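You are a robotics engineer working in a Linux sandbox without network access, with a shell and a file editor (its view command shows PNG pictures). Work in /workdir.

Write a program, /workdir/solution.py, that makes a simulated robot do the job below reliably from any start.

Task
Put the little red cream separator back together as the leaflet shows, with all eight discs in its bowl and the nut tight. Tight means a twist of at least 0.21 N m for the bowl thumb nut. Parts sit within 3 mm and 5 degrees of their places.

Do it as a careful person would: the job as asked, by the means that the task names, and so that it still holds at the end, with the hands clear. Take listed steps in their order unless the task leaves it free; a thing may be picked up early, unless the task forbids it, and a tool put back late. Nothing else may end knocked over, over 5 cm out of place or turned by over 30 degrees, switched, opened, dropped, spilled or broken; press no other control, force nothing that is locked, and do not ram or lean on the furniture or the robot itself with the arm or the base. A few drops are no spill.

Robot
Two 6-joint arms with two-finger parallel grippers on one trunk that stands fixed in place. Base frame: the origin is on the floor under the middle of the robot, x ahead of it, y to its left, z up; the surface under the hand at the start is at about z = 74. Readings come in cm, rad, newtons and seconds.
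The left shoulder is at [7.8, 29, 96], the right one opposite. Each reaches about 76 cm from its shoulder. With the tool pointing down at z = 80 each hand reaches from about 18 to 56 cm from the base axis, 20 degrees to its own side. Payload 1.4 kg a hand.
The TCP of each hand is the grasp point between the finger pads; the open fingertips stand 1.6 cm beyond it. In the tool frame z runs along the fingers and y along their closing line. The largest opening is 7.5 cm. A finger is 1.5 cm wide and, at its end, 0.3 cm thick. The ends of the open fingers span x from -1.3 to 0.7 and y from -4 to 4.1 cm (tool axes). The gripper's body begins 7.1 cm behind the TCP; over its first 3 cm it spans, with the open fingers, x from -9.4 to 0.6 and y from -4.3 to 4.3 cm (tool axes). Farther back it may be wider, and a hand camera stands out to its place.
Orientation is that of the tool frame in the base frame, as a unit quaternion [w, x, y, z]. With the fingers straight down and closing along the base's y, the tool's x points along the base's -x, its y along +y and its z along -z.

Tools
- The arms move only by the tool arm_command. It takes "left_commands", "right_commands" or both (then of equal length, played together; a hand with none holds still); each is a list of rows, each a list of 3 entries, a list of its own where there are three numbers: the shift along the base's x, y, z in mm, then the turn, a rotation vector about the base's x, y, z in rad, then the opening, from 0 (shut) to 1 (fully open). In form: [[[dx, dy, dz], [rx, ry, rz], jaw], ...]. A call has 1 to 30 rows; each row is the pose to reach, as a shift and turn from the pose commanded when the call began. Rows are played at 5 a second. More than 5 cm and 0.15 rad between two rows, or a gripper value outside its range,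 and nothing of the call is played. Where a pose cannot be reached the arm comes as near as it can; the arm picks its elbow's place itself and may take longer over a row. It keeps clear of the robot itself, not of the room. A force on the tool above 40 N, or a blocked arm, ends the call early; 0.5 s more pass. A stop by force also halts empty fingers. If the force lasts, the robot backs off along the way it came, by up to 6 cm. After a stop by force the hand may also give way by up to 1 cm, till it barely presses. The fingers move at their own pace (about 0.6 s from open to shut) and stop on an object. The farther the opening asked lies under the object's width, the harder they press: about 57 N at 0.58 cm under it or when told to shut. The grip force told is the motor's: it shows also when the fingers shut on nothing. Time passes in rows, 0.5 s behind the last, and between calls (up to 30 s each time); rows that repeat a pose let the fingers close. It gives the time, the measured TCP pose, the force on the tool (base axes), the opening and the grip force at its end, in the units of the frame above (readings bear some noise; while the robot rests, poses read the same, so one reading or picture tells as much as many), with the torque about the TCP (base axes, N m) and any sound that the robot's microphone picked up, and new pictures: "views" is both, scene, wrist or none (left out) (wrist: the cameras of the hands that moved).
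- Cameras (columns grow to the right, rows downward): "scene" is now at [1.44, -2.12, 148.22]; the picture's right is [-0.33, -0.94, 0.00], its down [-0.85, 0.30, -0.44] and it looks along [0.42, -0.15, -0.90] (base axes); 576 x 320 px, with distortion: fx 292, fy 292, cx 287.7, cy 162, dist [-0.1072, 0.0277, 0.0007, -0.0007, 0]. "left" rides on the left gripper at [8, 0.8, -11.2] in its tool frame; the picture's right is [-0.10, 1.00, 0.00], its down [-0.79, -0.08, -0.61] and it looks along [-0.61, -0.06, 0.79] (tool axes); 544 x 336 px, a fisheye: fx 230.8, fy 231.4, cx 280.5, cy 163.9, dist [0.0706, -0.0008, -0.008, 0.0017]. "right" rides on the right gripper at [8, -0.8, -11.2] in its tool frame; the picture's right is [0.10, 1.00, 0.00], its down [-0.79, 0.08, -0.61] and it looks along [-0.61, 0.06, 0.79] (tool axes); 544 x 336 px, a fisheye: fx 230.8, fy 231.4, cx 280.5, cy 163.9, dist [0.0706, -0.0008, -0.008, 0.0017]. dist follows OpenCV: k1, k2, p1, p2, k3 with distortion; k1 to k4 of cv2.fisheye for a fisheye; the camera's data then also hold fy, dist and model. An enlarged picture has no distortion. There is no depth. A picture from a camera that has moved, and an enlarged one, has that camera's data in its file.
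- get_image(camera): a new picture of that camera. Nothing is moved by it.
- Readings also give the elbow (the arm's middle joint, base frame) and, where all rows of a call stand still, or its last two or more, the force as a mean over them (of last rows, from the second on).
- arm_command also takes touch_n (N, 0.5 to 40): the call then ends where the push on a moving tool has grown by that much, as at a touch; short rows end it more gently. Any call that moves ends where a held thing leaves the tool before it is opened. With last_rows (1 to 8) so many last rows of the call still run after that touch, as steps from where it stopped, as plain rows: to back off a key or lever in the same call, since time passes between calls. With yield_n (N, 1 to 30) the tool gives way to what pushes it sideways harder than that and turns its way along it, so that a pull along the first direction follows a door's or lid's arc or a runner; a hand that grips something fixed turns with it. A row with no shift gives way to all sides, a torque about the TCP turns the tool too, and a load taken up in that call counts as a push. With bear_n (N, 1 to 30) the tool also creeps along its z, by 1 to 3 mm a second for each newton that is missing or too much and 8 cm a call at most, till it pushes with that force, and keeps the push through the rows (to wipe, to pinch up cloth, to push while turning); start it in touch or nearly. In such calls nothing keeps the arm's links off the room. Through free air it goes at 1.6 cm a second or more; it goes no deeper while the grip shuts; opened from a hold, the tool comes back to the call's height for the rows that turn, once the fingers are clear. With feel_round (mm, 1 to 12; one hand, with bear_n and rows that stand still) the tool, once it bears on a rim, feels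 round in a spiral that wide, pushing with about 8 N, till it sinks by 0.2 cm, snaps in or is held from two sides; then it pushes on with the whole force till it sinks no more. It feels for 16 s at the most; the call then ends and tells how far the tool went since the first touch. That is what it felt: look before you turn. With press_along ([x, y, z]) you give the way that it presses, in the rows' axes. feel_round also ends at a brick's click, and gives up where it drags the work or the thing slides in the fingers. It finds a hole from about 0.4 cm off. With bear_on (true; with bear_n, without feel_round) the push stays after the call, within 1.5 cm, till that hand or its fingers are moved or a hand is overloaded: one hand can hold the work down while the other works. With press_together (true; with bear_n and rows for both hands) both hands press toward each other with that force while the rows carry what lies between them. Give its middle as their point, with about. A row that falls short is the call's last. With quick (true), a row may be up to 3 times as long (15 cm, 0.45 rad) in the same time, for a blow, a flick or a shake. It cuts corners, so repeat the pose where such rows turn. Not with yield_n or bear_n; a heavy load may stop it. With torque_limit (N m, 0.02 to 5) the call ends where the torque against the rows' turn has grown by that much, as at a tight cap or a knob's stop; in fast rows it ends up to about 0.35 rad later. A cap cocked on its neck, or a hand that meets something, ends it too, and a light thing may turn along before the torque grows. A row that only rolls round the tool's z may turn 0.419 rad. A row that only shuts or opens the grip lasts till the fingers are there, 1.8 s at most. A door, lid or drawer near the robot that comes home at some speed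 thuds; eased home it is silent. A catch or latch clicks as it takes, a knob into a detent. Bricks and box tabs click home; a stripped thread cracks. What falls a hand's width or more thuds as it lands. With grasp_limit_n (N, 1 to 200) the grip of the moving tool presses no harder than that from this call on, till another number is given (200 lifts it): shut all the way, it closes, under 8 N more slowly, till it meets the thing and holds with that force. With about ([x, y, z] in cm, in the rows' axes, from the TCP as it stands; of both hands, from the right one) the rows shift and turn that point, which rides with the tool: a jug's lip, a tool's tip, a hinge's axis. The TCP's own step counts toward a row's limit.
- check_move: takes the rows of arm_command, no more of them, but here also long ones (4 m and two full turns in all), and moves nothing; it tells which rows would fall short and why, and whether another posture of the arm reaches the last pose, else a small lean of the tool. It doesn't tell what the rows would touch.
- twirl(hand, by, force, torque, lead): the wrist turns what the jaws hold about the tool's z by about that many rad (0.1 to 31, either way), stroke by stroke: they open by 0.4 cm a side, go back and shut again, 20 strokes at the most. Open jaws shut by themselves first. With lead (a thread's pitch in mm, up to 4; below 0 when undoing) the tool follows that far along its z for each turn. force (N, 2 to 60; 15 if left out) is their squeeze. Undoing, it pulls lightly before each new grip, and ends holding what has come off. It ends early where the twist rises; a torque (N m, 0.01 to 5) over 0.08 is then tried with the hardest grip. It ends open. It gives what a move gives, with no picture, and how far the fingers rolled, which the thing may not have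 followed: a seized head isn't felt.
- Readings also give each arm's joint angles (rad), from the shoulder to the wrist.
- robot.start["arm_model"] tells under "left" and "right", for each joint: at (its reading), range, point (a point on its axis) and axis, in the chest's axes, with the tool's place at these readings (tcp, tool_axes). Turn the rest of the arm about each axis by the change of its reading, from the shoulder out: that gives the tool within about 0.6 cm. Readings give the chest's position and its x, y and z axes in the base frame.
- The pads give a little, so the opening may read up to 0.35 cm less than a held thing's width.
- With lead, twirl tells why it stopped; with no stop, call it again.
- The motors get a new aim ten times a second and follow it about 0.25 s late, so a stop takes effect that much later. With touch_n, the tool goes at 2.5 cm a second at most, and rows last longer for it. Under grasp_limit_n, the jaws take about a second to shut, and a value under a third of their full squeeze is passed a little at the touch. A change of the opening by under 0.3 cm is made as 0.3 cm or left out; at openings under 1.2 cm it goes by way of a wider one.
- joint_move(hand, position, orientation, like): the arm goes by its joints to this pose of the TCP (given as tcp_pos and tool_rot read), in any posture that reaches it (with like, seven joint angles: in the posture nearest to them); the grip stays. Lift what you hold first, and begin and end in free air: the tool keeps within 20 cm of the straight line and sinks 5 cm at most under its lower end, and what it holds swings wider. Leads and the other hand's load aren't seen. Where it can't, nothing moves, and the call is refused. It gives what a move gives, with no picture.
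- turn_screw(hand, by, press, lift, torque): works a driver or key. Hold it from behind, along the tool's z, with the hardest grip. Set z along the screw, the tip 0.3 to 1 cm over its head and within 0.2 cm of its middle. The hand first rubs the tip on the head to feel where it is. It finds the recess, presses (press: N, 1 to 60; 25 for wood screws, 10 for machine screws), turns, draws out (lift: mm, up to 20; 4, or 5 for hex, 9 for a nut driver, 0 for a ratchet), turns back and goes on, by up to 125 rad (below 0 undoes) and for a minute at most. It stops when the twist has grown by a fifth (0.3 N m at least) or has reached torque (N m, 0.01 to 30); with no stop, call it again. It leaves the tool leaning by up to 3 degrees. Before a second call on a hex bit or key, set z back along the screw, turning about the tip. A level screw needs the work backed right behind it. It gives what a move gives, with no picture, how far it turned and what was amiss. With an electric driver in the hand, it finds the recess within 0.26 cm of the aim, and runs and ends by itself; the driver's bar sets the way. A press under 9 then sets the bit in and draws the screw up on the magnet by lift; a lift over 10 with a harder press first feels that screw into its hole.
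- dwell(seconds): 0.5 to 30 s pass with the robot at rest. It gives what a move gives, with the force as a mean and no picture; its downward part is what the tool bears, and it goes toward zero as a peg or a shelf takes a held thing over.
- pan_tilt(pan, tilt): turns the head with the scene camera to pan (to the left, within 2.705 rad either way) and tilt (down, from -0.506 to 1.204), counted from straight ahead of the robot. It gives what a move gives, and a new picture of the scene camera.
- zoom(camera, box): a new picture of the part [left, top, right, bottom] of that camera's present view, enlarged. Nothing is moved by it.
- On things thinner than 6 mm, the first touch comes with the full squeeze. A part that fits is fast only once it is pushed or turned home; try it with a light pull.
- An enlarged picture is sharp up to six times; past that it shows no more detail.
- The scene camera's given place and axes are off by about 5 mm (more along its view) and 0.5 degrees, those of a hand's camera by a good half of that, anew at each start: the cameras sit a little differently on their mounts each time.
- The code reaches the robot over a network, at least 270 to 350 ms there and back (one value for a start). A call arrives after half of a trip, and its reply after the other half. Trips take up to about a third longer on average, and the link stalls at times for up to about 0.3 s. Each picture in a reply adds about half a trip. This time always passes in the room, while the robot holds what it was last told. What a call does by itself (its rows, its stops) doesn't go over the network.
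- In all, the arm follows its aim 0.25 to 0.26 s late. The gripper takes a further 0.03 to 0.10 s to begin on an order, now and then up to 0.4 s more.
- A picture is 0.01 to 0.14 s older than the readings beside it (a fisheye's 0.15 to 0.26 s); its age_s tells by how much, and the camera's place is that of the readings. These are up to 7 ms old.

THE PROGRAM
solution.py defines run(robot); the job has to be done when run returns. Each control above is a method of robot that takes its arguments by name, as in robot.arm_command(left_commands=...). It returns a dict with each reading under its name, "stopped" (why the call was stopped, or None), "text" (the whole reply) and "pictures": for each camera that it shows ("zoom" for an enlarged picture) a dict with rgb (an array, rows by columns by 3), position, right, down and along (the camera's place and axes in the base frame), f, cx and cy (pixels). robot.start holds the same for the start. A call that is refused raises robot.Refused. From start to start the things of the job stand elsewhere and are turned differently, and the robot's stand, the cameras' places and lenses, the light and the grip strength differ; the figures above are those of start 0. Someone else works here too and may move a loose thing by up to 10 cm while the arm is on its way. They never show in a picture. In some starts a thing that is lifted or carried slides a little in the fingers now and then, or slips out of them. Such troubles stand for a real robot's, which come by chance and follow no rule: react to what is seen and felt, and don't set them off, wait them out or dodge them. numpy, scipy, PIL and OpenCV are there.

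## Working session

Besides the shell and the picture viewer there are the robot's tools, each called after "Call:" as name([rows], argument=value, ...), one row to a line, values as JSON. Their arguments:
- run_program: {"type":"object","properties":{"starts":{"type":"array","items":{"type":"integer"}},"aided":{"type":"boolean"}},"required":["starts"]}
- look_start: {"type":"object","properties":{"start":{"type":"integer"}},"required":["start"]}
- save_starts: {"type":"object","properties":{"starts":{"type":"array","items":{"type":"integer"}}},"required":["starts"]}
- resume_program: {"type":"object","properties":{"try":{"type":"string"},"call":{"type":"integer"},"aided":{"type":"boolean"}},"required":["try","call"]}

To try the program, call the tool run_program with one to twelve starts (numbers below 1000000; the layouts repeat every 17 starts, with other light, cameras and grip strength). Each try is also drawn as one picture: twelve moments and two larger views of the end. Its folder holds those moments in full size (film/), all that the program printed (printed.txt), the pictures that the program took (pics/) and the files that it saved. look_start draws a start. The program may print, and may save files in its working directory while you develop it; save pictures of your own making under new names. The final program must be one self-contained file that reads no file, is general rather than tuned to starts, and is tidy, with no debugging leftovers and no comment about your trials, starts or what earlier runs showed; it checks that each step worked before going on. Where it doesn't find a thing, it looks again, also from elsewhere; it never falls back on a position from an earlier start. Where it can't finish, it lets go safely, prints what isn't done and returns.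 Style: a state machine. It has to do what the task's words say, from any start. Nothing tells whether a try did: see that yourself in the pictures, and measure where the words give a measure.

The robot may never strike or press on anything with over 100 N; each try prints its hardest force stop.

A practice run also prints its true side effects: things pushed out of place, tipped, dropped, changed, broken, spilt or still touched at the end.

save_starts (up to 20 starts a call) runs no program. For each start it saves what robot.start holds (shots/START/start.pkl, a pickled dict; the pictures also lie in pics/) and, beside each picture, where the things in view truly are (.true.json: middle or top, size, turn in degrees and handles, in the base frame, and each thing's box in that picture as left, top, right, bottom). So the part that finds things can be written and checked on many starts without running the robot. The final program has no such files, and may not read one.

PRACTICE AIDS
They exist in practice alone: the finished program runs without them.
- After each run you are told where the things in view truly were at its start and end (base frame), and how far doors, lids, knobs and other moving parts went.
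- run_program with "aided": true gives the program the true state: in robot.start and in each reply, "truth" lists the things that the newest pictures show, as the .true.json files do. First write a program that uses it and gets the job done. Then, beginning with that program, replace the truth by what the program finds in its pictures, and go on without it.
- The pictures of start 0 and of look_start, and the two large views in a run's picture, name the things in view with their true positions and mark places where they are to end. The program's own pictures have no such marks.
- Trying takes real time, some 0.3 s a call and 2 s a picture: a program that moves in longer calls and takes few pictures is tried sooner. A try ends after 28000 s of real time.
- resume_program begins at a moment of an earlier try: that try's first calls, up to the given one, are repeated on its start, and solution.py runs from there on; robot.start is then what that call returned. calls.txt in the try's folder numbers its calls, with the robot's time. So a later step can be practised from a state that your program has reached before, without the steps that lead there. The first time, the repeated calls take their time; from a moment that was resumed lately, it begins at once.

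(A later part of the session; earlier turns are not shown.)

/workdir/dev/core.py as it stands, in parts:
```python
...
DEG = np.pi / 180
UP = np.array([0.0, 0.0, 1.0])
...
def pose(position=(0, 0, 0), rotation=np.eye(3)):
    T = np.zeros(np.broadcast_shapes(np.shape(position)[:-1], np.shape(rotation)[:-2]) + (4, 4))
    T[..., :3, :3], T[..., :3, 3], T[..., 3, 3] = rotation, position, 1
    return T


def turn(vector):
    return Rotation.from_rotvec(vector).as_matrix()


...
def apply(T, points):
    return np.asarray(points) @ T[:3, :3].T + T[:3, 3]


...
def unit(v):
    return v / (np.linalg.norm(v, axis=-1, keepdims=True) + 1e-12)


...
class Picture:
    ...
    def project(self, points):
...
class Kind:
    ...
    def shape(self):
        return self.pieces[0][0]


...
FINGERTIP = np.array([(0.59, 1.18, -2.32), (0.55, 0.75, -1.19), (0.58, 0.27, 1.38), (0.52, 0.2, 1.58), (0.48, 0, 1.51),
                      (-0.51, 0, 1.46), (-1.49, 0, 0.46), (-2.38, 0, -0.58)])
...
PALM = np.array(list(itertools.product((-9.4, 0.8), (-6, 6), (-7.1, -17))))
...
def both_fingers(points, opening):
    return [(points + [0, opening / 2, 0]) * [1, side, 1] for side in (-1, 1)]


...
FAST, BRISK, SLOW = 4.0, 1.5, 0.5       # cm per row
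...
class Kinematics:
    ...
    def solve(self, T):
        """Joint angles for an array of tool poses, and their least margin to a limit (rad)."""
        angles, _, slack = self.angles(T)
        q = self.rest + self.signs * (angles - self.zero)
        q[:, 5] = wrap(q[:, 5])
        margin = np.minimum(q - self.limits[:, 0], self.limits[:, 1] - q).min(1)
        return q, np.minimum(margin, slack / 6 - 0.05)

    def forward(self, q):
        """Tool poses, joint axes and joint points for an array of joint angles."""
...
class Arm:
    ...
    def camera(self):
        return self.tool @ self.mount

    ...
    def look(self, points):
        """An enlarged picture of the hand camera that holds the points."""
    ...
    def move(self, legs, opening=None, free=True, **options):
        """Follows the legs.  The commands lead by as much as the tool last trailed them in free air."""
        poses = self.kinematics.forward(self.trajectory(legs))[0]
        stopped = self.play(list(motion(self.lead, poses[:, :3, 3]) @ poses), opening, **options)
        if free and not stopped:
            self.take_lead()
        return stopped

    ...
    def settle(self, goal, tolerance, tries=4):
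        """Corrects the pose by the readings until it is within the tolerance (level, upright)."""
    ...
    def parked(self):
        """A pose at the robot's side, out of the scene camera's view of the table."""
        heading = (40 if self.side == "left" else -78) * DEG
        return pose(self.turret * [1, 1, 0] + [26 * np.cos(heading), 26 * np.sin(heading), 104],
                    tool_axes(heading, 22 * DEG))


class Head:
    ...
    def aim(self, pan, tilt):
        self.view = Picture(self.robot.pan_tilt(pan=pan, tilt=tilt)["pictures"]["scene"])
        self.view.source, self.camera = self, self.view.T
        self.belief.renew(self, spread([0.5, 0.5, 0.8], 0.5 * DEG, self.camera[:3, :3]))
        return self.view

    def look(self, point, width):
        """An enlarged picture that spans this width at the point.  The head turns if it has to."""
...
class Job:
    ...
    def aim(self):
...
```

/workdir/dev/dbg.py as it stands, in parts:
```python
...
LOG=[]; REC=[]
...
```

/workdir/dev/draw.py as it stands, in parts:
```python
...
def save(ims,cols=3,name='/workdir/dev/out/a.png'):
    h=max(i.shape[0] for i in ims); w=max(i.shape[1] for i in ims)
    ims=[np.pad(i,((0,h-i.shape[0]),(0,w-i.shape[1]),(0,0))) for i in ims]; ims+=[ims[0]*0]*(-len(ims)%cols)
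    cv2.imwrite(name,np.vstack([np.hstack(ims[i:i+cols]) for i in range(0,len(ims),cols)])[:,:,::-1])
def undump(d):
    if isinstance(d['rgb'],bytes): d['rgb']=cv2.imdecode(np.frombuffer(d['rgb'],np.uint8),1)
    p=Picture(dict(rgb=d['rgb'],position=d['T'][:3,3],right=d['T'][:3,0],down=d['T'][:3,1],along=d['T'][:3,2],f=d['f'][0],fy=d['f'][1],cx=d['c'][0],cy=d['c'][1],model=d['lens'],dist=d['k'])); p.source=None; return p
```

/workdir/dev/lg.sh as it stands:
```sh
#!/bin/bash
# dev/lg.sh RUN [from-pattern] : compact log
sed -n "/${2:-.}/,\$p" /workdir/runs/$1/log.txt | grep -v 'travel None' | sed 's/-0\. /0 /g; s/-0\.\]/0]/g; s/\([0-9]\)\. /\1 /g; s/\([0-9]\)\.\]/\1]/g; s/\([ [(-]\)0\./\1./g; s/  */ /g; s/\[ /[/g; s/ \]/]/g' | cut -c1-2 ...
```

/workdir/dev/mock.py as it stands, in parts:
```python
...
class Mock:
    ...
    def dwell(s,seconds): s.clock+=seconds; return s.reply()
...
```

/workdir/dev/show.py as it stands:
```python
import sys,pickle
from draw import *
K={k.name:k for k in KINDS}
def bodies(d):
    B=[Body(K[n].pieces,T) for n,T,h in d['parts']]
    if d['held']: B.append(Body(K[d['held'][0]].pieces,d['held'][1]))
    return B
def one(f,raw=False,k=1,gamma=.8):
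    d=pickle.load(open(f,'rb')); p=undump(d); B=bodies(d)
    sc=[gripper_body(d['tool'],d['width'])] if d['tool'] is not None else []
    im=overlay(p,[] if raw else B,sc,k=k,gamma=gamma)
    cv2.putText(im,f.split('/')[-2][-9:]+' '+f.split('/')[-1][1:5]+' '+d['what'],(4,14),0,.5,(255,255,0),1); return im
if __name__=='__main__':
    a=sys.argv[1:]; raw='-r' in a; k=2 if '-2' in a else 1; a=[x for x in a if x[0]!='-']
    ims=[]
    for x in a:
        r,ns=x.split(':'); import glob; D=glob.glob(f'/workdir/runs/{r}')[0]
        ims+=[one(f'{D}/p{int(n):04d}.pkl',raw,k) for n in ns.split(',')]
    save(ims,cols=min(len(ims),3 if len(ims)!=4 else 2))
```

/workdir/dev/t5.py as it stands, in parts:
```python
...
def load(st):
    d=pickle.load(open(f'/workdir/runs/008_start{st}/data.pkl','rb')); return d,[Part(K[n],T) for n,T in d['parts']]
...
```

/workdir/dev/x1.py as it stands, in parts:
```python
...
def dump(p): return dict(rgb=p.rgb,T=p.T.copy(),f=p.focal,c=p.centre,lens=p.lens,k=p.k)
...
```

```bash
cd /workdir
dev/lg.sh 022_start14 | grep -v '^ \[.*aim' | sed 's/measure .*fit/measure fit/' | head -60 | cut -c1-170
```

```text
-> survey
== step 13 skim milk spout right cost 2.9 tilt 10 at [37.98 -30.14 74.9]
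 [13 58s] approach fit(.87/527 [-.11 .04 .06] [-.1 -.1 -.4]) T[.52 -2.96 0] t0 y-90.0
 [15 62s] descend [.1 -.02 .02] [-.1 -.1 .1] F[0 0 1] g0
 [15 62s] at grip [.1 -.02 .02] [-.1 -.1 .1]
 [16 64s] closed .58 F[-1 0 1] g42
 [17 66s] lifted .58 F[-2 0 -1] g42
 [19 72s] measure fit(.86/448 [-.04 0 .02] [.1 -1.3 -1.6]) T[-.97 2.8 -.04] t2 y118.0
 [21 75s] measure fit(.88/448 [-.01 0 0] [.1 -.1 0]) T[-.97 2.73 -.04] t0 y120.0
 [23 79s] descend -.50 [.04 .04 .06] [.1 -.2 0] F[2 0 3] g42
 [26 83s] verify fit(.90/528 [.05 .04 .02] [.1 -.1 0]) [.05 .04 .02] [.1 -.1 0] T[-1.06 2.76 -.02] t0 y120.0 z[83.2, 88.4]
== step 14 cream spout right cost .4 tilt 15 at [49.99 -30.15 74.9]
 [29 93s] approach fit(.87/541 [-.05 .12 -.01] [0 0 -.1]) T[.51 -2.95 0] t0 y-90.0
 [31 97s] descend [-.12 .01 -.05] [.5 .1 .1] F[-2 0 1] g0
 [31 97s] at grip [-.12 .01 -.05] [.5 .1 .1]
 [32 98s] closed .51 F[2 0 1] g53
 [33 100s] lifted .51 F[0 0 -2] g53
 [35 106s] measure fit(.80/451 [-.07 -.04 -.01] [.8 -.1 .2]) T[-1 -2.52 -.08] t1 y-120.0
 [37 108s] measure fit(.81/450 [0 0 0] [.1 0 0]) T[-1.04 -2.57 -.02] t0 y-121.0
 [41 114s] descend -.50 [.08 .01 .04] [-.1 -.2 -.1] F[4 1 3] g53
 [44 119s] verify fit(.84/542 [.03 .07 0] [0 0 -.2]) [.02 .06 .01] [0 0 -.2] T[-1 -2.51 -.03] t0 y-121.0 z[87.7, 91.9]
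== step 15 float chamber right cost .3 tilt 20 at [37.9 -57.9 74.9]
 [46 126s] approach fit(.70/441 [-.19 -.25 .15] [-.3 -.1 -.2]) T[.51 .21 -.05] t0 y91.0
 [48 130s] descend [.05 .03 0] [0 -.1 0] F[4 -4 -1] g0
 [48 130s] at grip [.05 .03 0] [0 -.1 0]
 [49 132s] closed .54 F[0 1 1] g45
 [50 134s] lifted .54 F[0 0 -2] g45
 [52 140s] measure fit(.67/345 [0 -.03 .03] [1.4 1.1 0]) T[.47 .11 0] t1 y151.0
 [54 143s] measure fit(.67/345 [0 0 -.01] [.1 0 0]) T[.48 .11 -.06] t0 y151.0
 [56 147s] descend -.50 [.11 .03 -.01] [.3 -.6 0] F[5 1 2] g45
 [59 152s] verify fit(.65/445 [.09 .05 -.03] [.1 -.2 0]) [.08 .04 -.01] [.1 -.2 0] T[.53 .15 -.09] t0 y151.0 z[91.2, 95.5]
== step 16 float right cost .1 tilt 20 at [60.64 -28.14 74.9]
 [61 160s] approach fit(.75/84 [-.29 .09 .25] [0 -.1 0])
 [63 164s] descend [.05 .06 .21] [0 0 .1] F[-3 1 2] g0
 [64 165s] at grip [.04 -.04 .05] [0 -.1 0]
 [65 167s] closed 1.29 F[-4 0 0] g9
 [66 169s] lifted 1.29 F[0 0 -2] g9
 [68 176s] measure fit(.59/65 [-.11 -.06 .16] [.4 -1 0])
 [70 179s] measure fit(.66/65 [-.04 -.02 .05] [.3 -.3 0])
 [72 184s] descend .40 [.07 .1 .44] [.1 .1 0] F[1 0 1] g9
 [73 185s] descend -.50 [.06 .06 .32] [.3 -.6 0] F[3 0 5] g9
 [76 190s] verify fit(.64/64 [0 .07 .48] [-1 .9 0]) [0 .05 .46] [-1 .9 0]
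 [76 190s] setback does not sit right
== step 16 float right cost .1 tilt 20 at [50.73 -14.89 92.58]
 [78 193s] approach fit(.65/63 [0 -.05 .05] [-.1 .1 0])
 [80 198s] descend [.04 -.01 0] [-.3 .1 -.2] F[4 2 1] g0
 [80 198s] at grip [.04 -.01 0] [-.3 .1 -.2]
 [81 200s] closed 1.22 F[0 -1 0] g11
 [82 202s] lifted 1.22 F[-3 -1 -2] g11
 [84 206s] measure fit(.69/69 [.02 -.01 -.04] [.6 -.1 0])
 [86 209s] measure fit(.65/69 [-.02 -.01 .01] [.4 -.6 0])
 [89 215s] descend .40 [.05 -.04 .47] [-.3 .4 0] F[4 1 4] g12
 [90 216s] descend -.50 [.03 -.05 .35] [-.1 -.2 0] F[4 1 6] g11
 [93 222s] verify fit(.67/63 [.02 -.07 .43] [.2 0 0]) [.03 -.06 .4] [.2 0 0]
 [93 222s] setback does not sit right
== step 16 float right cost .1 tilt 20 at [50.77 -15 92.53]
 [95 226s] approach fit(.64/61 [-.01 -.04 .05] [0 -.2 0])
 [97 230s] descend [.06 .03 .12] [.2 -.2 .1] F[2 1 2] g0
 [97 230s] at grip [.06 .03 .12] [.2 -.2 .1]
 [98 232s] closed 1.22 F[-2 -1 0] g10
```

```bash
cd /workdir; dev/lg.sh 022_start4 | grep -v '^ \[.*aim' | sed 's/measure .*fit/measure fit/' | head -70 | cut -c1-170
```

```text
-> survey
== step 13 skim milk spout right cost 2.7 tilt 5 at [33.81 -24.41 74.9]
 [13 47s] approach fit(.77/528 [-.12 -.1 .19] [-.4 .2 -.4]) T[-.32 -3.67 0] t0 y-90.0
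 [15 52s] descend [.06 .03 -.03] [0 0 .2] F[-1 0 2] g0
 [15 52s] at grip [.06 .03 -.03] [0 0 .2]
 [16 53s] closed .64 F[-2 0 0] g51
 [17 55s] lifted .64 F[0 0 -1] g51
 [19 62s] measure fit(.71/447 [-.01 -.03 .01] [1.1 -.4 -2.8]) T[-1.74 2.04 -.06] t1 y118.0
 [21 65s] measure fit(.73/448 [-.05 .01 .03] [-.2 -.1 -.3]) T[-1.8 1.98 -.1] t0 y120.0
 [23 69s] descend -.50 [.07 -.01 .13] [0 -.3 .4] F[3 1 5] g51
 [26 73s] verify fit(.76/519 [.01 -.01 .06] [-.1 -.1 .3]) [.01 -.02 .06] [-.1 -.1 .7] T[-1.84 2 -.04] t0 y121.0 z[83.2, 88.4]
== step 14 cream spout right cost .3 tilt 15 at [45.82 -24.38 74.9]
 [28 81s] approach fit(.81/539 [.03 .15 .07] [.1 .1 0]) T[-.33 -3.72 0] t0 y-90.0
 [30 85s] descend [-.05 .13 0] [.2 -.1 .1] F[1 0 0] g0
 [32 87s] at grip [-.01 -.05 -.12] [.1 .4 .1]
 [33 89s] closed .54 F[0 0 -1] g32
 [34 91s] lifted .54 F[2 0 -2] g33
 [36 96s] measure fit(.70/448 [.09 -.03 .02] [.9 -.4 .8]) T[-1.78 -3.23 -.06] t1 y-120.0
 [38 98s] measure fit(.71/448 [0 -.01 0] [0 -.1 0]) T[-1.86 -3.28 -.08] t0 y-121.0
 [40 102s] descend -.50 [-.01 .17 .04] [-.3 0 .1] F[3 1 3] g33
 [43 106s] verify fit(.78/534 [-.01 .11 -.01] [-.1 -.1 -.4]) [-.01 .09 -.01] [0 -.1 -.3] T[-1.84 -3.2 -.04] t0 y-121.0 z[87.7, 91.9]
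== step 15 float chamber right cost .3 tilt 20 at [32.21 -46.99 74.9]
 [45 113s] approach fit(.70/454 [.16 -.25 0] [0 .1 0]) T[-.44 -.53 -.05] t0 y-5.0
 [47 117s] descend [.02 .03 -.04] [.2 .1 -.1] F[0 0 2] g0
 [47 117s] at grip [.02 .03 -.04] [.2 .1 -.1]
 [48 119s] closed .54 F[1 0 1] g34
 [49 122s] lifted .54 F[0 -1 0] g34
 [51 127s] measure fit(.63/379 [-.02 .03 -.05] [-1 -.6 0]) T[-.27 -.57 -.04] t1 y44.0
 [55 131s] measure fit(.62/379 [0 0 -.01] [-.1 0 0]) T[-.26 -.5 -.02] t1 y44.0
 [58 136s] descend -.50 [.04 .02 -.04] [.3 -.2 0] F[1 2 0] g33
 [61 140s] verify fit(.64/455 [-.02 .04 -.04] [.3 -.1 0]) [-.01 .04 -.04] [.3 0 0] T[-.32 -.53 -.09] t0 y44.0 z[91.2, 95.5]
== step 16 float right cost .1 tilt 25 at [56.53 -22.36 74.9]
 [64 151s] approach fit(.45/83 [-.14 -.04 .06] [0 .1 0])
 [66 155s] descend [.02 .01 -.06] [0 .1 -.2] F[-2 0 2] g0
 [66 155s] at grip [.02 .01 -.06] [0 .1 -.2]
 [67 157s] closed 1.28 F[-1 0 1] g13
 [68 159s] lifted 1.28 F[-1 -1 -1] g13
 [70 164s] measure fit(.52/68 [-.23 -.16 .39] [.4 -.8 0])
 [72 167s] measure fit(.54/68 [-.02 -.02 .02] [0 0 0])
 [75 173s] descend .40 [.03 .01 .47] [-.2 .1 0] F[1 0 2] g12
 [76 174s] descend -.50 [.09 .07 .35] [.2 -.5 0] F[2 2 8] g12
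 [79 178s] verify fit(.57/63 [.12 -.04 .39] [1.1 .9 0]) [.08 .01 .39] [1 .8 0]
 [79 178s] setback does not sit right
== step 16 float right cost .1 tilt 25 at [46.41 -9.25 92.54]
 [81 181s] approach fit(.59/61 [-.02 -.03 -.01] [.1 -.1 0])
 [84 186s] descend [.1 .02 .25] [.2 -.2 0] F[1 1 0] g0
 [86 189s] at grip [-.09 -.05 -.26] [.1 .1 0]
 [87 191s] closed 1.25 F[0 0 0] g16
 [88 193s] lifted 1.25 F[-2 -1 -1] g15
 [90 196s] measure fit(.67/69 [-.03 -.07 .02] [-.4 -.8 0])
 [92 199s] measure fit(.60/68 [-.01 0 .01] [-.1 -.1 0])
 [96 205s] descend .40 [-.07 -.01 .7] [.2 -.1 0] F[2 1 1] g15
 [97 206s] descend -.50 [.03 .04 .38] [.4 -.6 0] F[3 1 5] g16
 [100 211s] verify fit(.60/61 [0 0 .5] [-.5 .9 0]) [0 0 .48] [-.5 .9 0]
 [100 211s] setback does not sit right
== step 16 float right cost .1 tilt 25 at [46.34 -9.27 92.62]
 [102 214s] approach fit(.64/61 [.02 -.04 .04] [0 0 0])
 [104 218s] descend [.05 .04 -.14] [-.2 .3 -.1] F[2 1 1] g0
 [104 218s] at grip [.05 .04 -.14] [-.2 .3 -.1]
 [105 220s] closed 1.25 F[1 0 0] g12
 [106 222s] lifted 1.25 F[-3 -2 -2] g12
 [108 225s] measure fit(.64/64 [.04 -.02 -.02] [.9 -1.3 0])
 [110 228s] measure fit(.62/64 [-.01 -.01 .01] [.2 0 0])
 [111 231s] descend .40 [-.01 .02 .46] [.2 -.2 0] F[6 3 3] g12
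 [112 232s] descend -.50 [-.03 .01 .39] [.4 -.6 0] F[3 1 5] g12
 [115 237s] verify fit(.55/63 [.07 .11 .4] [.8 .7 0]) [.05 .12 .4] [.8 .7 0]
 [115 237s] setback does not sit right
== step 16 float right cost .1 tilt 25 at [46.41 -9.15 92.54]
 [117 240s] approach fit(.60/62 [-.01 -.02 -.02] [.2 -.1 0])
 [120 245s] descend [-.05 -.02 .2] [.3 -.1 0] F[1 1 1] g0
```

```bash
cd /workdir; dev/lg.sh 022_start4 | sed 's/measure .*fit/measure fit/' | tail -32 | cut -c1-190; cd dev; python3 show.py 022_start14:61,68,76 022_start4:64,70,79
```

```text
 [132 265s] verify fit(.62/60 [.01 -.02 .5] [-.3 .7 0]) [.01 -.02 .48] [-.3 .7 0]
 [132 265s] setback does not sit right
== step 16 float right cost .1 tilt 25 at [46.38 -9.28 92.62]
 [134 268s] approach fit(.63/61 [-.01 -.01 .02] [0 0 0])
 [136 272s] descend [-.01 -.12 -.1] [-.3 .4 -.1] F[1 0 1] g0
 [138 274s] at grip [.03 .03 -.05] [0 .1 0]
 [139 276s] closed 1.25 F[0 0 0] g11
 [140 278s] lifted 1.25 F[-6 -3 -5] g11
 [142 281s] measure fit(.65/68 [.03 -.03 -.08] [.3 -.9 0])
 [144 284s] measure fit(.61/68 [-.01 -.01 .01] [.2 -.2 0])
 [145 286s] aim [.12 -.01 .12] [-.3 .3 0] [-.07 -.02 -.16] [0 .3 0]
 [146 288s] descend .40 [-.25 -.09 .91] [-.4 .3 0] F[-4 -4 2] g12
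 [147 290s] descend -.50 [-.24 -.12 .82] [-.1 -.1 0] F[2 1 8] g12
 [147 290s] setback does not go onto its seat
 [149 292s] measure fit(.63/65 [.01 0 .04] [6.9 -11.3 0])
 [154 307s] aim [-.3 -.15 -.04] [-6.6 11.2 0] [-.83 -.43 .02] [-.7 1.8 0]
 [155 307s] measure fit(.63/61 [0 .01 .02] [.2 0 0])
 [159 313s] aim [-.55 -.33 .08] [-1 1.6 0] [-1.54 -.77 .09] [-1.7 3.1 0]
 [162 315s] measure fit(.50/60 [.13 .1 -.14] [1.4 -1.9 0])
CRASH 3]) @ poses), opening, **options)
 File "solution.py", line 1034, in play
 self.take_readings(self.robot.arm_command(**{self.side + "_commands": rows}, **options))
 ~~~~~~~~~~~~~~~~~~~~~~^^^^^^^^^^^^^^^^^^^^^^^^^^^^^^^^^^^^^^^^^^^^^^
 File "solution.py", line 1949, in g
 r=f(**k); REC.append((s.n+1,name,k,{a:b for a,b in r.items() if a!='pictures'})); s.n+=1; s.clock=r.get('clock',s.clock); s.truth=r.get('truth')
 ~~~~~~~~~~~~^^
Refused: row 1 steps farther than a row can; nothing moved
```

View /workdir/dev/out/a.png

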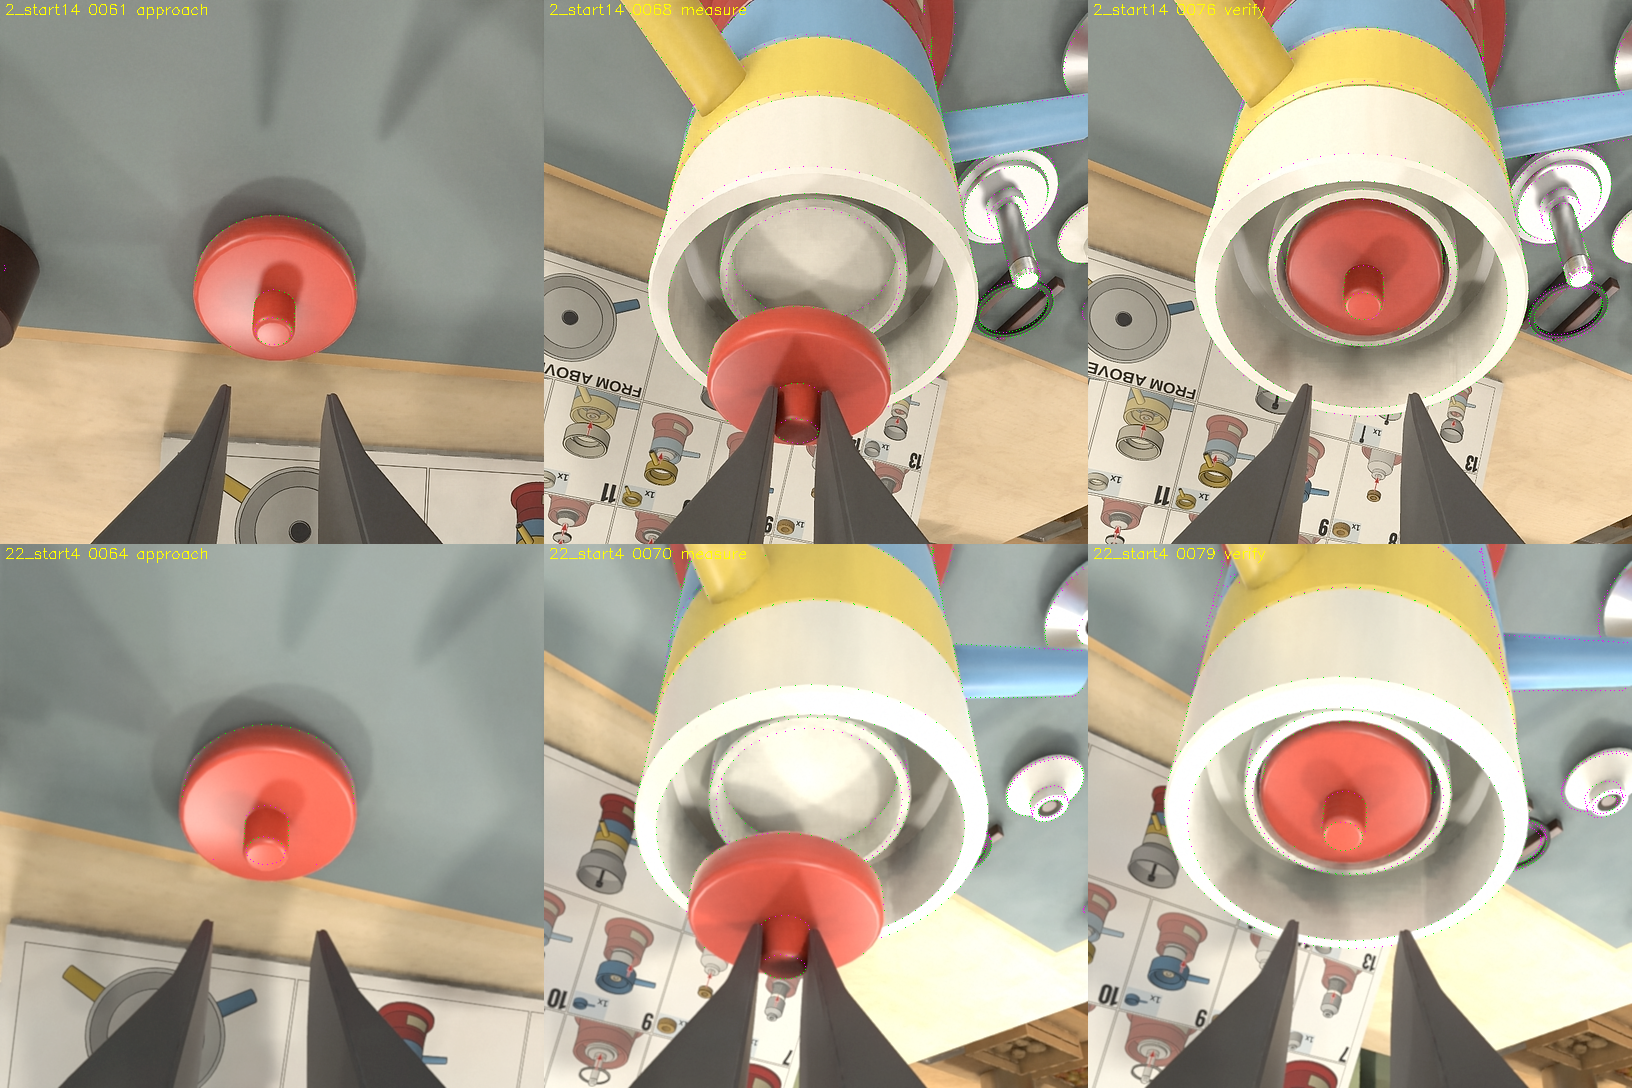

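```bash
cd /workdir; ls runs/022_start0 | grep -v '^[ps][0-9]' ; ls runs/022_start0/film | tail -5; cat dev/t20.py; python3 - <<'E'
import cv2,glob
f=sorted(glob.glob('/workdir/runs/022_start0/film/*'))
for x in f[-4:]: print(x,cv2.imread(x).shape if x.endswith(('png','jpg')) else '')
E
```

```text
calls.txt
film
film.png
log.txt
pics
printed.txt
rec.pkl
solution.py
07_173s.png
08_207s.png
09_247s.png
10_289s.png
11_336s.png
exec(open('/workdir/dev/lay.py').read())
import draw
ims=[]
for run,n in(('022_start3',181),('022_start0',125)):
    d=pickle.load(open(f'../runs/{run}/p{n:04d}.pkl','rb')); p=draw.undump(d)
    job=snapshot(glob.glob(f'../runs/{run}/s*-screw.bin')[0]); L=job.world.arms[0]; print(L.tool.round(2),L.width,d['tool'].round(2))
    im=cv2.resize((255*(p.rgb/255.)**.5).astype(np.uint8),None,fx=1.5,fy=1.5,interpolation=cv2.INTER_CUBIC)
    for P in both_fingers(np.array([*FINGERTIP[::-1][:4],(.8,0,-7.1),(-7,0,-7.1),FINGERTIP[-1]]),L.width):
        u=p.project(apply(L.tool,P))*1.5; cv2.polylines(im,[u.astype(np.int32)],False,(0,255,0),1)
    ims.append(im)
draw.save(ims,2)
/workdir/runs/022_start0/film/08_207s.png (400, 640, 3)
/workdir/runs/022_start0/film/09_247s.png (400, 640, 3)
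/workdir/runs/022_start0/film/10_289s.png (400, 640, 3)
/workdir/runs/022_start0/film/11_336s.png (400, 640, 3)
```

```bash
cd /workdir; python3 - <<'E'
import cv2,glob,numpy as np
a=[cv2.imread(f) for f in ('runs/022_start0/film/10_289s.png','runs/022_start0/film/11_336s.png')]
b=cv2.imread('runs/022_start0/film.png'); print(b.shape)
cv2.imwrite('dev/out/a.png',b[-b.shape[0]*2//5:])
E
```

```text
(1000, 1280, 3)
```

View /workdir/dev/out/a.png

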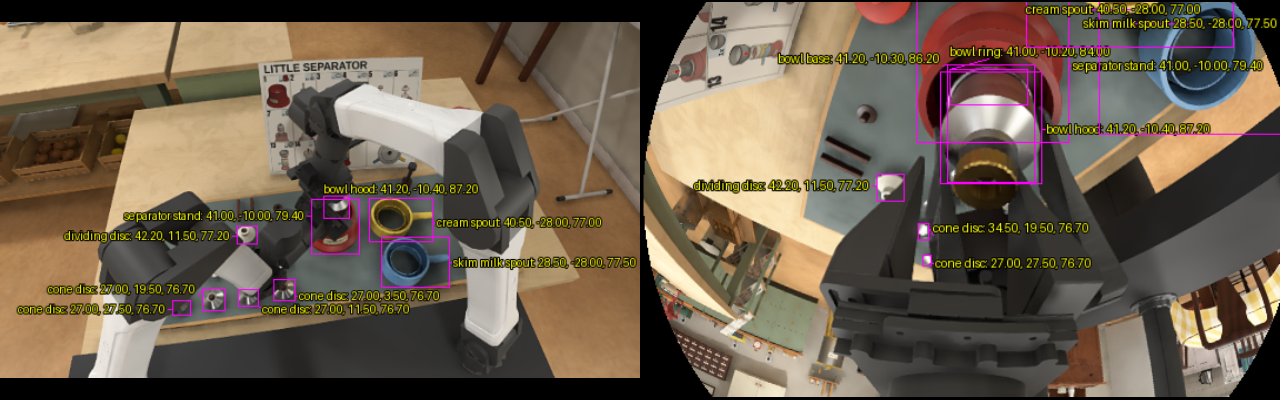

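```bash
cd /workdir; cat dev/lay.py dev/build.sh; cat > dev/x6.py <<'E'
def HOOK(job,state):
    w=job.world; arm,other=w.arms; other.move([(other.parked(),False,FAST)])
    w.head.aim(0.25,0.85); eye=w.head.camera[:3,3]; out=[]
    for axis,sign,opening in((1,1,5.9),(1,-1,5.9),(0,1,5.9),(0,-1,5.9),(0,-1,0)):
        best=None
        for place in itertools.product((34,40,46),(0,10,20),(104,112)):
            v=unit(np.array(place)-eye)*sign
            for a in np.arange(0,360,15)*DEG:
                z=turn(v*a)@unit(np.cross(v,UP)); R=np.c_[v,np.cross(z,v),z] if axis==0 else np.c_[np.cross(v,z),v,z]
                T=pose(place,R); q,m=arm.kinematics.solve(T[None])
                ok=np.linalg.norm(arm.kinematics.forward(q)[0][0]-T)<.3
                low=apply(T,PALM)[:,2].min()>94
                sc=min(m[0],.3)-.02*np.abs(q[0]-arm.q).sum()
                if ok and low and(best is None or sc>best[0]): best=sc,T,m[0]
        if best[2]<.03: LOG.append('skip %s'%((axis,sign),)); continue
        arm.move([(best[1],False,FAST)],opening); job.robot.dwell(seconds=1)
        p=w.head.look(apply(arm.tool,np.array([-3,0,-6.])),42)
        out.append(dict(rgb=p.rgb,T=p.T,f=p.focal,c=p.centre,lens=p.lens,k=p.k,tool=arm.tool,width=arm.width,mount=arm.mount))
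    pickle.dump(out,open('hand.pkl','wb'))
    return None
E
dev/build.sh dev/dbg.py dev/x6.py
```

```text
import json,pickle,glob,sys
exec(open('/workdir/dev/core.py').read()); exec(open('/workdir/dev/dbg.py').read())
K={k.name:k for k in KINDS}; K['separator stand']=STAND
def snapshot(f):
    class R: start=None; n=0; clock=0
    return thaw(open(f,'rb').read(),R())
REL={BASE:[(8.5,13)],RING:[(9,21.5)],DIVIDER:[(1.2,21.5)],DISC:[(x,y) for x in(-14,-6.5) for y in(13.5,21.5,29.5,37.5)],SKIM_SPOUT:[(-12.5,-15)],CREAM_SPOUT:[(-.5,-15)],FLOAT:[(10,-13)],PLUG:[(9.5,-22)],NUT:[(1.2,36.5)],HOOD:[(7.5,39)],CHAMBER:[(-15,-37)],TANK:[(4,-37)]}
def layout(i):
    d={}
    for c in ['scene','left','right']:
        for t in json.load(open(f'/workdir/shots/{i}/pics/000_{c}.true.json'))['things']: d[t['name']]=t
    class R: start=pickle.load(open(f'/workdir/shots/{i}/start.pkl','rb')); n=0; clock=0
    job=Job(R); w=job.world; st=d['separator stand']; S=pose((*st['centre'][:2],MAT))@spin((st['yaw']+90)*DEG)
    w.parts=[Part(STAND,S@spin(np.pi))]; w.stand.seated=True
    for k,ps in REL.items():
        for p in ps:
            T=S@pose((*p,k.rest))@spin(-90*DEG)
            if k in(HOOD,CHAMBER,TANK,BASE) and k.name in d: T[:2,3]=d[k.name]['centre'][:2]
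            w.parts.append(Part(k,T))
            if k.holder: w.put_in_holder(w.parts[-1])
    for a in w.arms: a.calibrated=True; a.take_pose(a.parked())
    job.take_over=lambda a:setattr(job,'arm',a)
    return job
#!/bin/bash
# usage: dev/build.sh [extra files appended]
cd /workdir; cat dev/src/*.py > dev/core.py; cat dev/core.py "$@" > solution.py; python3 -m py_compile solution.py
```

Call:
run_program(starts=[0])

```text
start 0: the program ran to its end; ended at 54 s after 19 calls; force stops 0; side effects: none; picture: runs/023_start0/film.png
truly, at the start (base frame, cm): separator stand middle [41.0, -10.0, 79.4], turned -90.0 degrees; bowl base middle [49.5, 3.0, 80.0], turned -90.0 degrees; bowl ring middle [50.0, 11.5, 76.1], turned -90.0 degrees; cone disc middle [27.0, 3.5, 76.7], turned -90.0 degrees; cone disc middle [27.0, 11.5, 76.7], turned -90.0 degrees; cone disc middle [27.0, 19.5, 76.7], turned -90.0 degrees; cone disc middle [27.0, 27.5, 76.7], turned -90.0 degrees; cone disc middle [34.5, 3.5, 76.7], turned -90.0 degrees; cone disc middle [34.5, 11.5, 76.7], turned -90.0 degrees; cone disc middle [34.5, 19.5, 76.7], turned -90.0 degrees; cone disc middle [34.5, 27.5, 76.7], turned -90.0 degrees; dividing disc middle [42.2, 11.5, 77.2], turned -90.0 degrees; bowl hood middle [48.5, 29.8, 77.9], turned -52.0 degrees; skim milk spout middle [28.5, -28.0, 77.5], turned -90.0 degrees; cream spout middle [40.5, -28.0, 77.0], turned -90.0 degrees; float chamber middle [25.1, -46.7, 77.0], turned -132.0 degrees
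truly, at the end (base frame, cm): separator stand middle [41.0, -10.0, 79.4], turned -90.0 degrees; bowl base middle [49.5, 3.0, 80.0], turned -90.0 degrees; bowl ring middle [50.0, 11.5, 76.1], turned -90.0 degrees; cone disc middle [27.0, 3.5, 76.7], turned -90.0 degrees; cone disc middle [27.0, 11.5, 76.7], turned -90.0 degrees; cone disc middle [27.0, 19.5, 76.7], turned -90.0 degrees; cone disc middle [27.0, 27.5, 76.7], turned -90.0 degrees; cone disc middle [34.5, 3.5, 76.7], turned -90.0 degrees; cone disc middle [34.5, 11.5, 76.7], turned -90.0 degrees; cone disc middle [34.5, 19.5, 76.7], turned -90.0 degrees; cone disc middle [34.5, 27.5, 76.7], turned -90.0 degrees; dividing disc middle [42.2, 11.5, 77.2], turned -90.0 degrees; bowl hood middle [48.5, 29.8, 77.9], turned -52.0 degrees; skim milk spout middle [28.5, -28.0, 77.5], turned -90.0 degrees; cream spout middle [40.5, -28.0, 77.0], turned -90.0 degrees; float chamber middle [25.1, -46.7, 77.0], turned -132.0 degrees
done | step 0 real 113 s
```

```bash
cd /workdir/dev; cat ../runs/023_start0/log.txt; cat > t22.py <<'E'
import pickle
from draw import *
D=pickle.load(open('../runs/023_start0/hand.pkl','rb')); ims=[]
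for d in D:
    p=undump(d); k=1.4
    im=cv2.resize((255*(p.rgb/255.)**.55).astype(np.uint8),None,fx=k,fy=k,interpolation=cv2.INTER_CUBIC)
    for P in both_fingers(np.array([*FINGERTIP[::-1][:4],(.8,0,-7.1),(-7,0,-7.1),FINGERTIP[-1]]),d['width'])+both_fingers(np.array([FINGERTIP[3],FINGERTIP[1],(.8,2.3,-7.1),(-7,2.3,-7.1),(-.5,.3,1.5)]),d['width']):
        u=p.project(apply(d['tool'],P))*k; cv2.polylines(im,[u.astype(np.int32)],False,(0,255,0),1)
    ims.append(im)
save(ims[:4],2)
E
python3 t22.py
```

```text
done
```

View /workdir/dev/out/a.png

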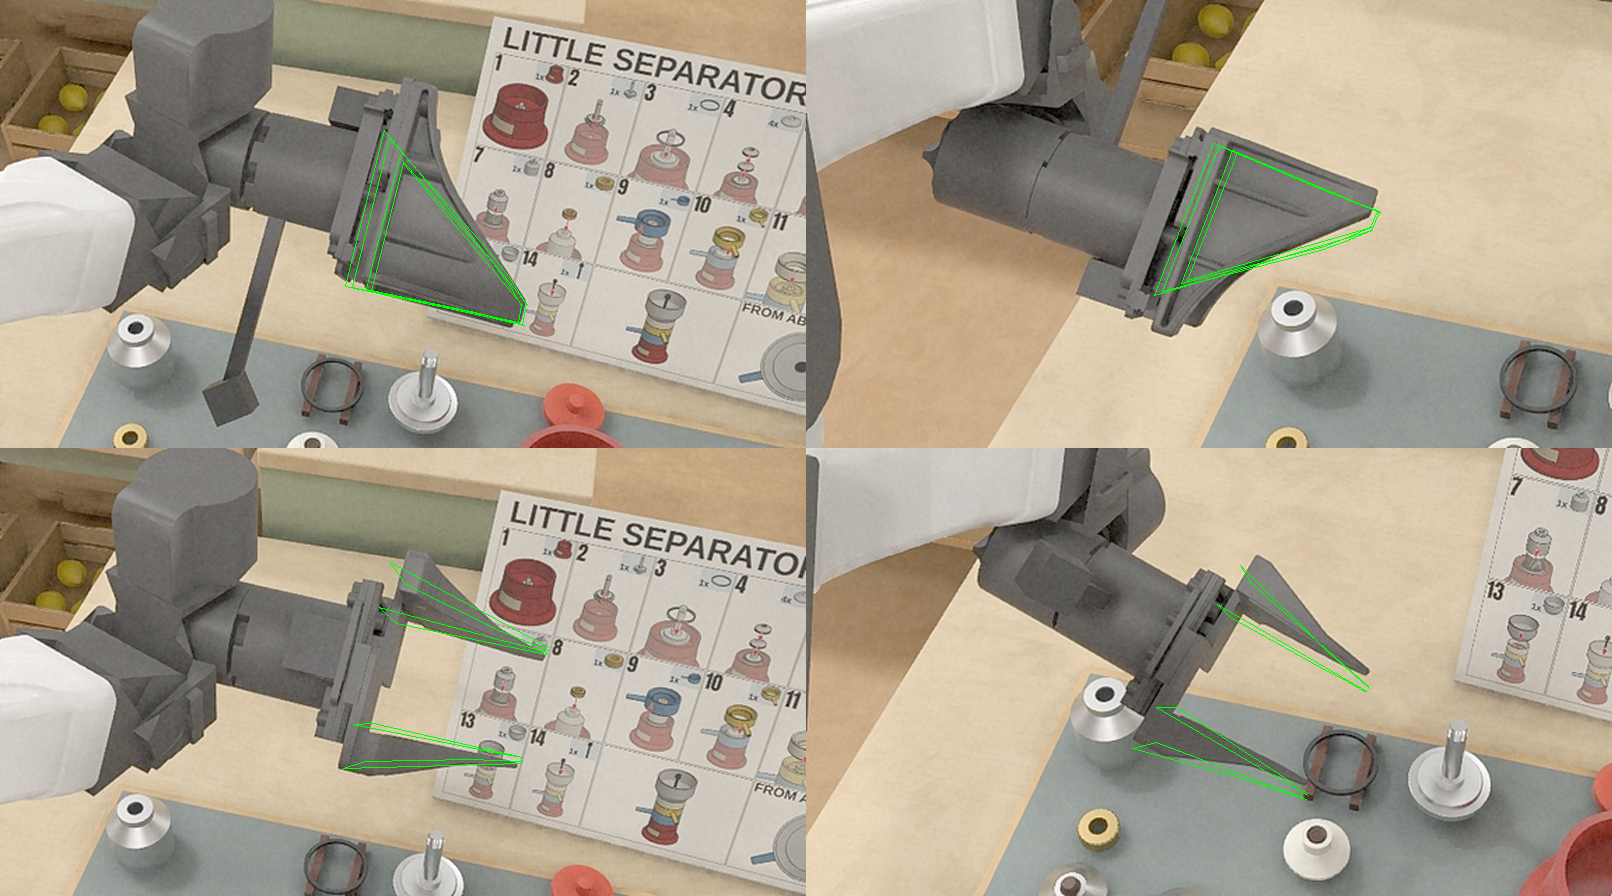

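```bash
cd /workdir
cat dev/src/a_geometry.py
```

```text
"""Puts the little cream separator together as its leaflet shows.

All parts are solids of revolution.  Their outlines are fitted to the edges in the pictures: the
scene camera maps the table, and the hand cameras calibrate the arms, measure each part before it
is gripped, while it is held and after it is seated.  Lengths are in cm, poses are 4 x 4 matrices
in the base frame.
"""
import itertools
from dataclasses import dataclass

import cv2
import numpy as np
from scipy.spatial import ConvexHull
from scipy.spatial.transform import Rotation

DEG = np.pi / 180
UP = np.array([0.0, 0.0, 1.0])


# ---------------------------------------------------------------- rigid motions

def pose(position=(0, 0, 0), rotation=np.eye(3)):
    T = np.zeros(np.broadcast_shapes(np.shape(position)[:-1], np.shape(rotation)[:-2]) + (4, 4))
    T[..., :3, :3], T[..., :3, 3], T[..., 3, 3] = rotation, position, 1
    return T


def turn(vector):
    return Rotation.from_rotvec(vector).as_matrix()


def rotation_vector(R):
    return Rotation.from_matrix(R).as_rotvec()


def orthonormal(axes):
    """The rotation whose columns come nearest to the three axes."""
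    u, _, v = np.linalg.svd(np.array(axes, float).T)
    return u @ v


def inverse(T):
    return np.linalg.inv(T)


def apply(T, points):
    return np.asarray(points) @ T[:3, :3].T + T[:3, 3]


def apply_all(poses, points):
    """Each of an array of poses applied to all the points."""
    return points @ poses[:, :3, :3].transpose(0, 2, 1) + poses[:, None, :3, 3]


def raised(T, height):
    """The pose moved straight up."""
    return pose(UP * height) @ T


def spin(angle):
    return pose(rotation=turn(np.multiply.outer(angle, UP)))


def motion(twist, pivot):
    """The rigid motion that turns about the pivot by twist[3:] and then shifts by twist[:3]."""
    R = turn(twist[3:])
    return pose(pivot + twist[:3] - pivot @ R.T, R)


def twist_of(D, pivot):
    return np.r_[apply(D, pivot) - pivot, rotation_vector(D[:3, :3])]


def twist_to(T, goal):
    """Shift and turn that lead from one pose to another."""
    return twist_of(goal @ inverse(T), T[:3, 3])


def unit(v):
    return v / (np.linalg.norm(v, axis=-1, keepdims=True) + 1e-12)


def wrap(angle):
    return (angle + np.pi) % (2 * np.pi) - np.pi


def swing(a, b):
    """The smallest rotation that takes direction a to direction b."""
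    axis = np.cross(a, b)
    return turn(unit(axis) * np.arctan2(np.linalg.norm(axis), a @ b))


def angle_between(a, b):
    return np.arctan2(np.linalg.norm(np.cross(a, b)), a @ b)


def yaw_of(T):
    return np.arctan2(T[1, 0] - T[0, 1], T[0, 0] + T[1, 1])


def carried(offset):
    """Turns a twist about one point into the same twist about the point at this offset from it."""
    matrix = np.eye(6)
    matrix[:3, 3:] = np.cross(np.eye(3), offset).T
    return matrix


def spread(shift, angle, axes=None):
    """Covariance of a twist from its standard deviations, given along the axes."""
    sigma = np.r_[np.broadcast_to(shift, 3), np.broadcast_to(angle, 3)]
    frame = np.kron(np.eye(2), np.eye(3) if axes is None else axes)
    return frame @ np.diag(sigma ** 2) @ frame.T


# ---------------------------------------------------------------- shapes

class Lathe:
    """A solid of revolution about z.  Its profile runs counter-clockwise in the (r, z) plane."""

    def __init__(self, profile, smooth=()):
        self.start = np.array(profile, float)
        self.end = np.roll(self.start, -1, 0)
        self.length = np.linalg.norm(self.end - self.start, axis=1)
        self.along = unit(self.end - self.start)
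        self.normal = self.along[:, ::-1] * [1, -1]
        self.radius, self.height = self.start.max(0)
        self.middle = UP * self.height / 2
        corners = unit(self.normal + np.roll(self.normal, 1, 0))
        circles = []
        for i, (corner, outward) in enumerate(zip(self.start, corners)):
            if corner[0] > 0 and i not in smooth:
                count = int(np.clip(corner[0] * 24, 24, 96))
                angles = (np.arange(count) + 0.5) * 2 * np.pi / count
                circles.append((self.revolve(corner, angles), self.revolve((1, 0), angles + np.pi / 2),
                                self.revolve(outward, angles)))
        self.circles = [np.concatenate(column) for column in zip(*circles)]

    @staticmethod
    def revolve(rz, angle):
        r, z = np.asarray(rz, float).T
        return np.stack(np.broadcast_arrays(r * np.cos(angle), r * np.sin(angle), z), -1)

    def outline(self, eye):
        """Points and tangents of the creases and silhouettes that are seen from the eye."""
        pieces = [self.circles]
        distance, azimuth = np.hypot(eye[0], eye[1]) + 1e-9, np.arctan2(eye[1], eye[0])
        for start, along, normal, length in zip(self.start, self.along, self.normal, self.length):
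            if normal[0] < 0.05 or length < 0.25:
                continue
            cosine = (normal[0] * start[0] + normal[1] * (start[1] - eye[2])) / (normal[0] * distance)
            if abs(cosine) < 0.98:
                count = int(length / 0.2)
                rz = start + np.outer((np.arange(count) + 0.5) * length / count, along)
                for side in (-1, 1):
                    angles = np.full(count, azimuth + side * np.arccos(cosine))
                    pieces.append([self.revolve(v, angles) for v in (rz, along, normal)])
        points, tangents, outward = [np.concatenate(column) for column in zip(*pieces)]
        seen = ~self.hides(points + 0.012 * outward, eye)
        return points[seen], tangents[seen]

    def surface(self, eye):
        """Points spread evenly over the faces that are seen from the eye."""
        area = np.cumsum(self.length * (self.start[:, 0] + self.end[:, 0]))
        k = np.arange(240)
        face = np.searchsorted(area, (k + 0.5) / len(k) * area[-1])
        rz = self.start[face] + (self.end - self.start)[face] * (0.25 + 0.5 * (k * 0.7549 % 1))[:, None]
        points = self.revolve(rz + 0.012 * self.normal[face], k * 2.39996)
        return points[~self.hides(points, eye)]

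    def hides(self, points, eye):
        """Tells for each point whether the solid lies between it and the eye."""
        ray = eye - points
        z, dz = points[:, 2:], ray[:, 2:] + 1e-9
        pp, pd, dd = [(a[:, :2] * b[:, :2]).sum(1, keepdims=True)
                      for a, b in ((points, points), (points, ray), (ray, ray))]
        low, high = np.minimum(self.start, self.end), np.maximum(self.start, self.end)
        flat = low[:, 1] == high[:, 1]
        t = (low[flat, 1] - z) / dz
        r2 = pp + 2 * t * pd + t * t * dd
        hit = ((t > 0) & (t < 1) & (r2 >= low[flat, 0] ** 2) & (r2 <= high[flat, 0] ** 2)).any(1)
        cone = ~flat & (high[:, 0] > 0)
        slope = self.along[cone, 0] / self.along[cone, 1]
        r, dr = self.start[cone, 0] + slope * (z - self.start[cone, 1]), slope * dz
        a, b = dd - dr * dr + 1e-12, pd - r * dr
        square = b * b - a * (pp - r * r)
        root = np.sqrt(np.maximum(square, 0))
        for t in ((root - b) / a, (-root - b) / a):
            level = z + t * dz
            hit |= ((square > 0) & (t > 0) & (t < 1) & (level >= low[cone, 1]) & (level <= high[cone, 1])).any(1)
        return hit

    def distance(self, points):
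        """Distance of the points from the solid, negative inside; only a lower bound where it is large."""
        rz = np.stack([np.hypot(points[..., 0], points[..., 1]), points[..., 2]], -1)
        distance = np.maximum(rz[..., 0] - self.radius, np.abs(rz[..., 1] - self.height / 2) - self.height / 2)
        near = distance < 6
        faces = self.start[:, 0] + self.end[:, 0] > 0
        way, along, length = rz[near][:, None] - self.start[faces], self.along[faces], self.length[faces]
        gaps = np.linalg.norm(way - np.clip((way * along).sum(2), 0, length)[..., None] * along, axis=2)
        level = (way[..., 1] > 0) != (way[..., 1] > length * along[:, 1])
        crossings = level & ((way * self.normal[faces]).sum(2) * along[:, 1] < 0)
        distance[near] = gaps.min(1) * (1 - 2 * (crossings.sum(1) % 2))
        return distance


class Wire:
    """Straight edges that hide nothing."""

    def __init__(self, corners, step=0.6):
        points, tangents = [], []
        for a, b in zip(np.array(corners[:-1], float), np.array(corners[1:], float)):
            count = max(1, int(np.linalg.norm(b - a) / step))
            points.append(a + np.outer((np.arange(count) + 0.5) / count, b - a))
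            tangents.append(np.tile(unit(b - a), (count, 1)))
        self.points, self.tangents = np.concatenate(points), np.concatenate(tangents)

    def outline(self, eye):
        return self.points, self.tangents

    def hides(self, points, eye):
        return np.zeros(len(points), bool)

    def distance(self, points):
        return np.full(points.shape[:-1], np.inf)


class Block:
    """A convex solid that only hides other things."""

    def __init__(self, corners, margin=0.0):
        self.planes = ConvexHull(corners).equations - [0, 0, 0, margin]

    def hides(self, points, eye):
        height = points @ self.planes[:, :3].T + self.planes[:, 3]
        rate = (eye - points) @ self.planes[:, :3].T + 1e-12
        t = -height / rate
        return np.where(rate < 0, t, 0).max(1).clip(0) < np.where(rate > 0, t, 1).min(1).clip(None, 1)


class Body:
    """Shapes that are fixed to each other, at a pose."""

    def __init__(self, pieces, T):
        self.pieces, self.T = pieces, T

    @property
    def position(self):
        return self.T[:3, 3]

    @property
    def axis(self):
        return self.T[:3, 2]

    @property
    def top(self):
        return self.points()[:, 2].max()

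    def points(self):
        """Points round the body's creases."""
        return np.concatenate([apply(frame, shape.circles[0][::5]) for shape, frame, _ in self.placed()
                               if isinstance(shape, Lathe)])

    @property
    def middle(self):
        shape, offset = self.pieces[0]
        return apply(self.T @ offset, shape.middle)

    def placed(self):
        for shape, offset in self.pieces:
            frame = self.T @ offset
            yield shape, frame, inverse(frame)

    def outline(self, eye):
        points, tangents = [], []
        for k, (shape, frame, back) in enumerate(self.placed()):
            p, t = shape.outline(apply(back, eye))
            p, t = apply(frame, p), t @ frame[:3, :3].T
            seen = ~Body(self.pieces[:k] + self.pieces[k + 1:], self.T).hides(p, eye)
            points.append(p[seen])
            tangents.append(t[seen])
        return np.concatenate(points), np.concatenate(tangents)

    def surface(self, eye):
        shape, frame, back = next(self.placed())
        return apply(frame, shape.surface(apply(back, eye)))

    def hides(self, points, eye):
        hit = np.zeros(len(points), bool)
        for shape, _, back in self.placed():
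            local, origin = apply(back, points), apply(back, eye)
            near = np.ones(len(points), bool)
            if isinstance(shape, Lathe):
                miss = np.linalg.norm(np.cross(shape.middle - origin, unit(local - origin)), axis=1)
                near = miss < np.hypot(shape.radius, shape.height / 2)
            if near.any():
                hit[near] |= shape.hides(local[near], origin)
        return hit

    def distance(self, points):
        return np.min([shape.distance(apply(back, points)) for shape, _, back in self.placed()], 0)


def solid(shape):
    return [(shape, np.eye(4))]
```

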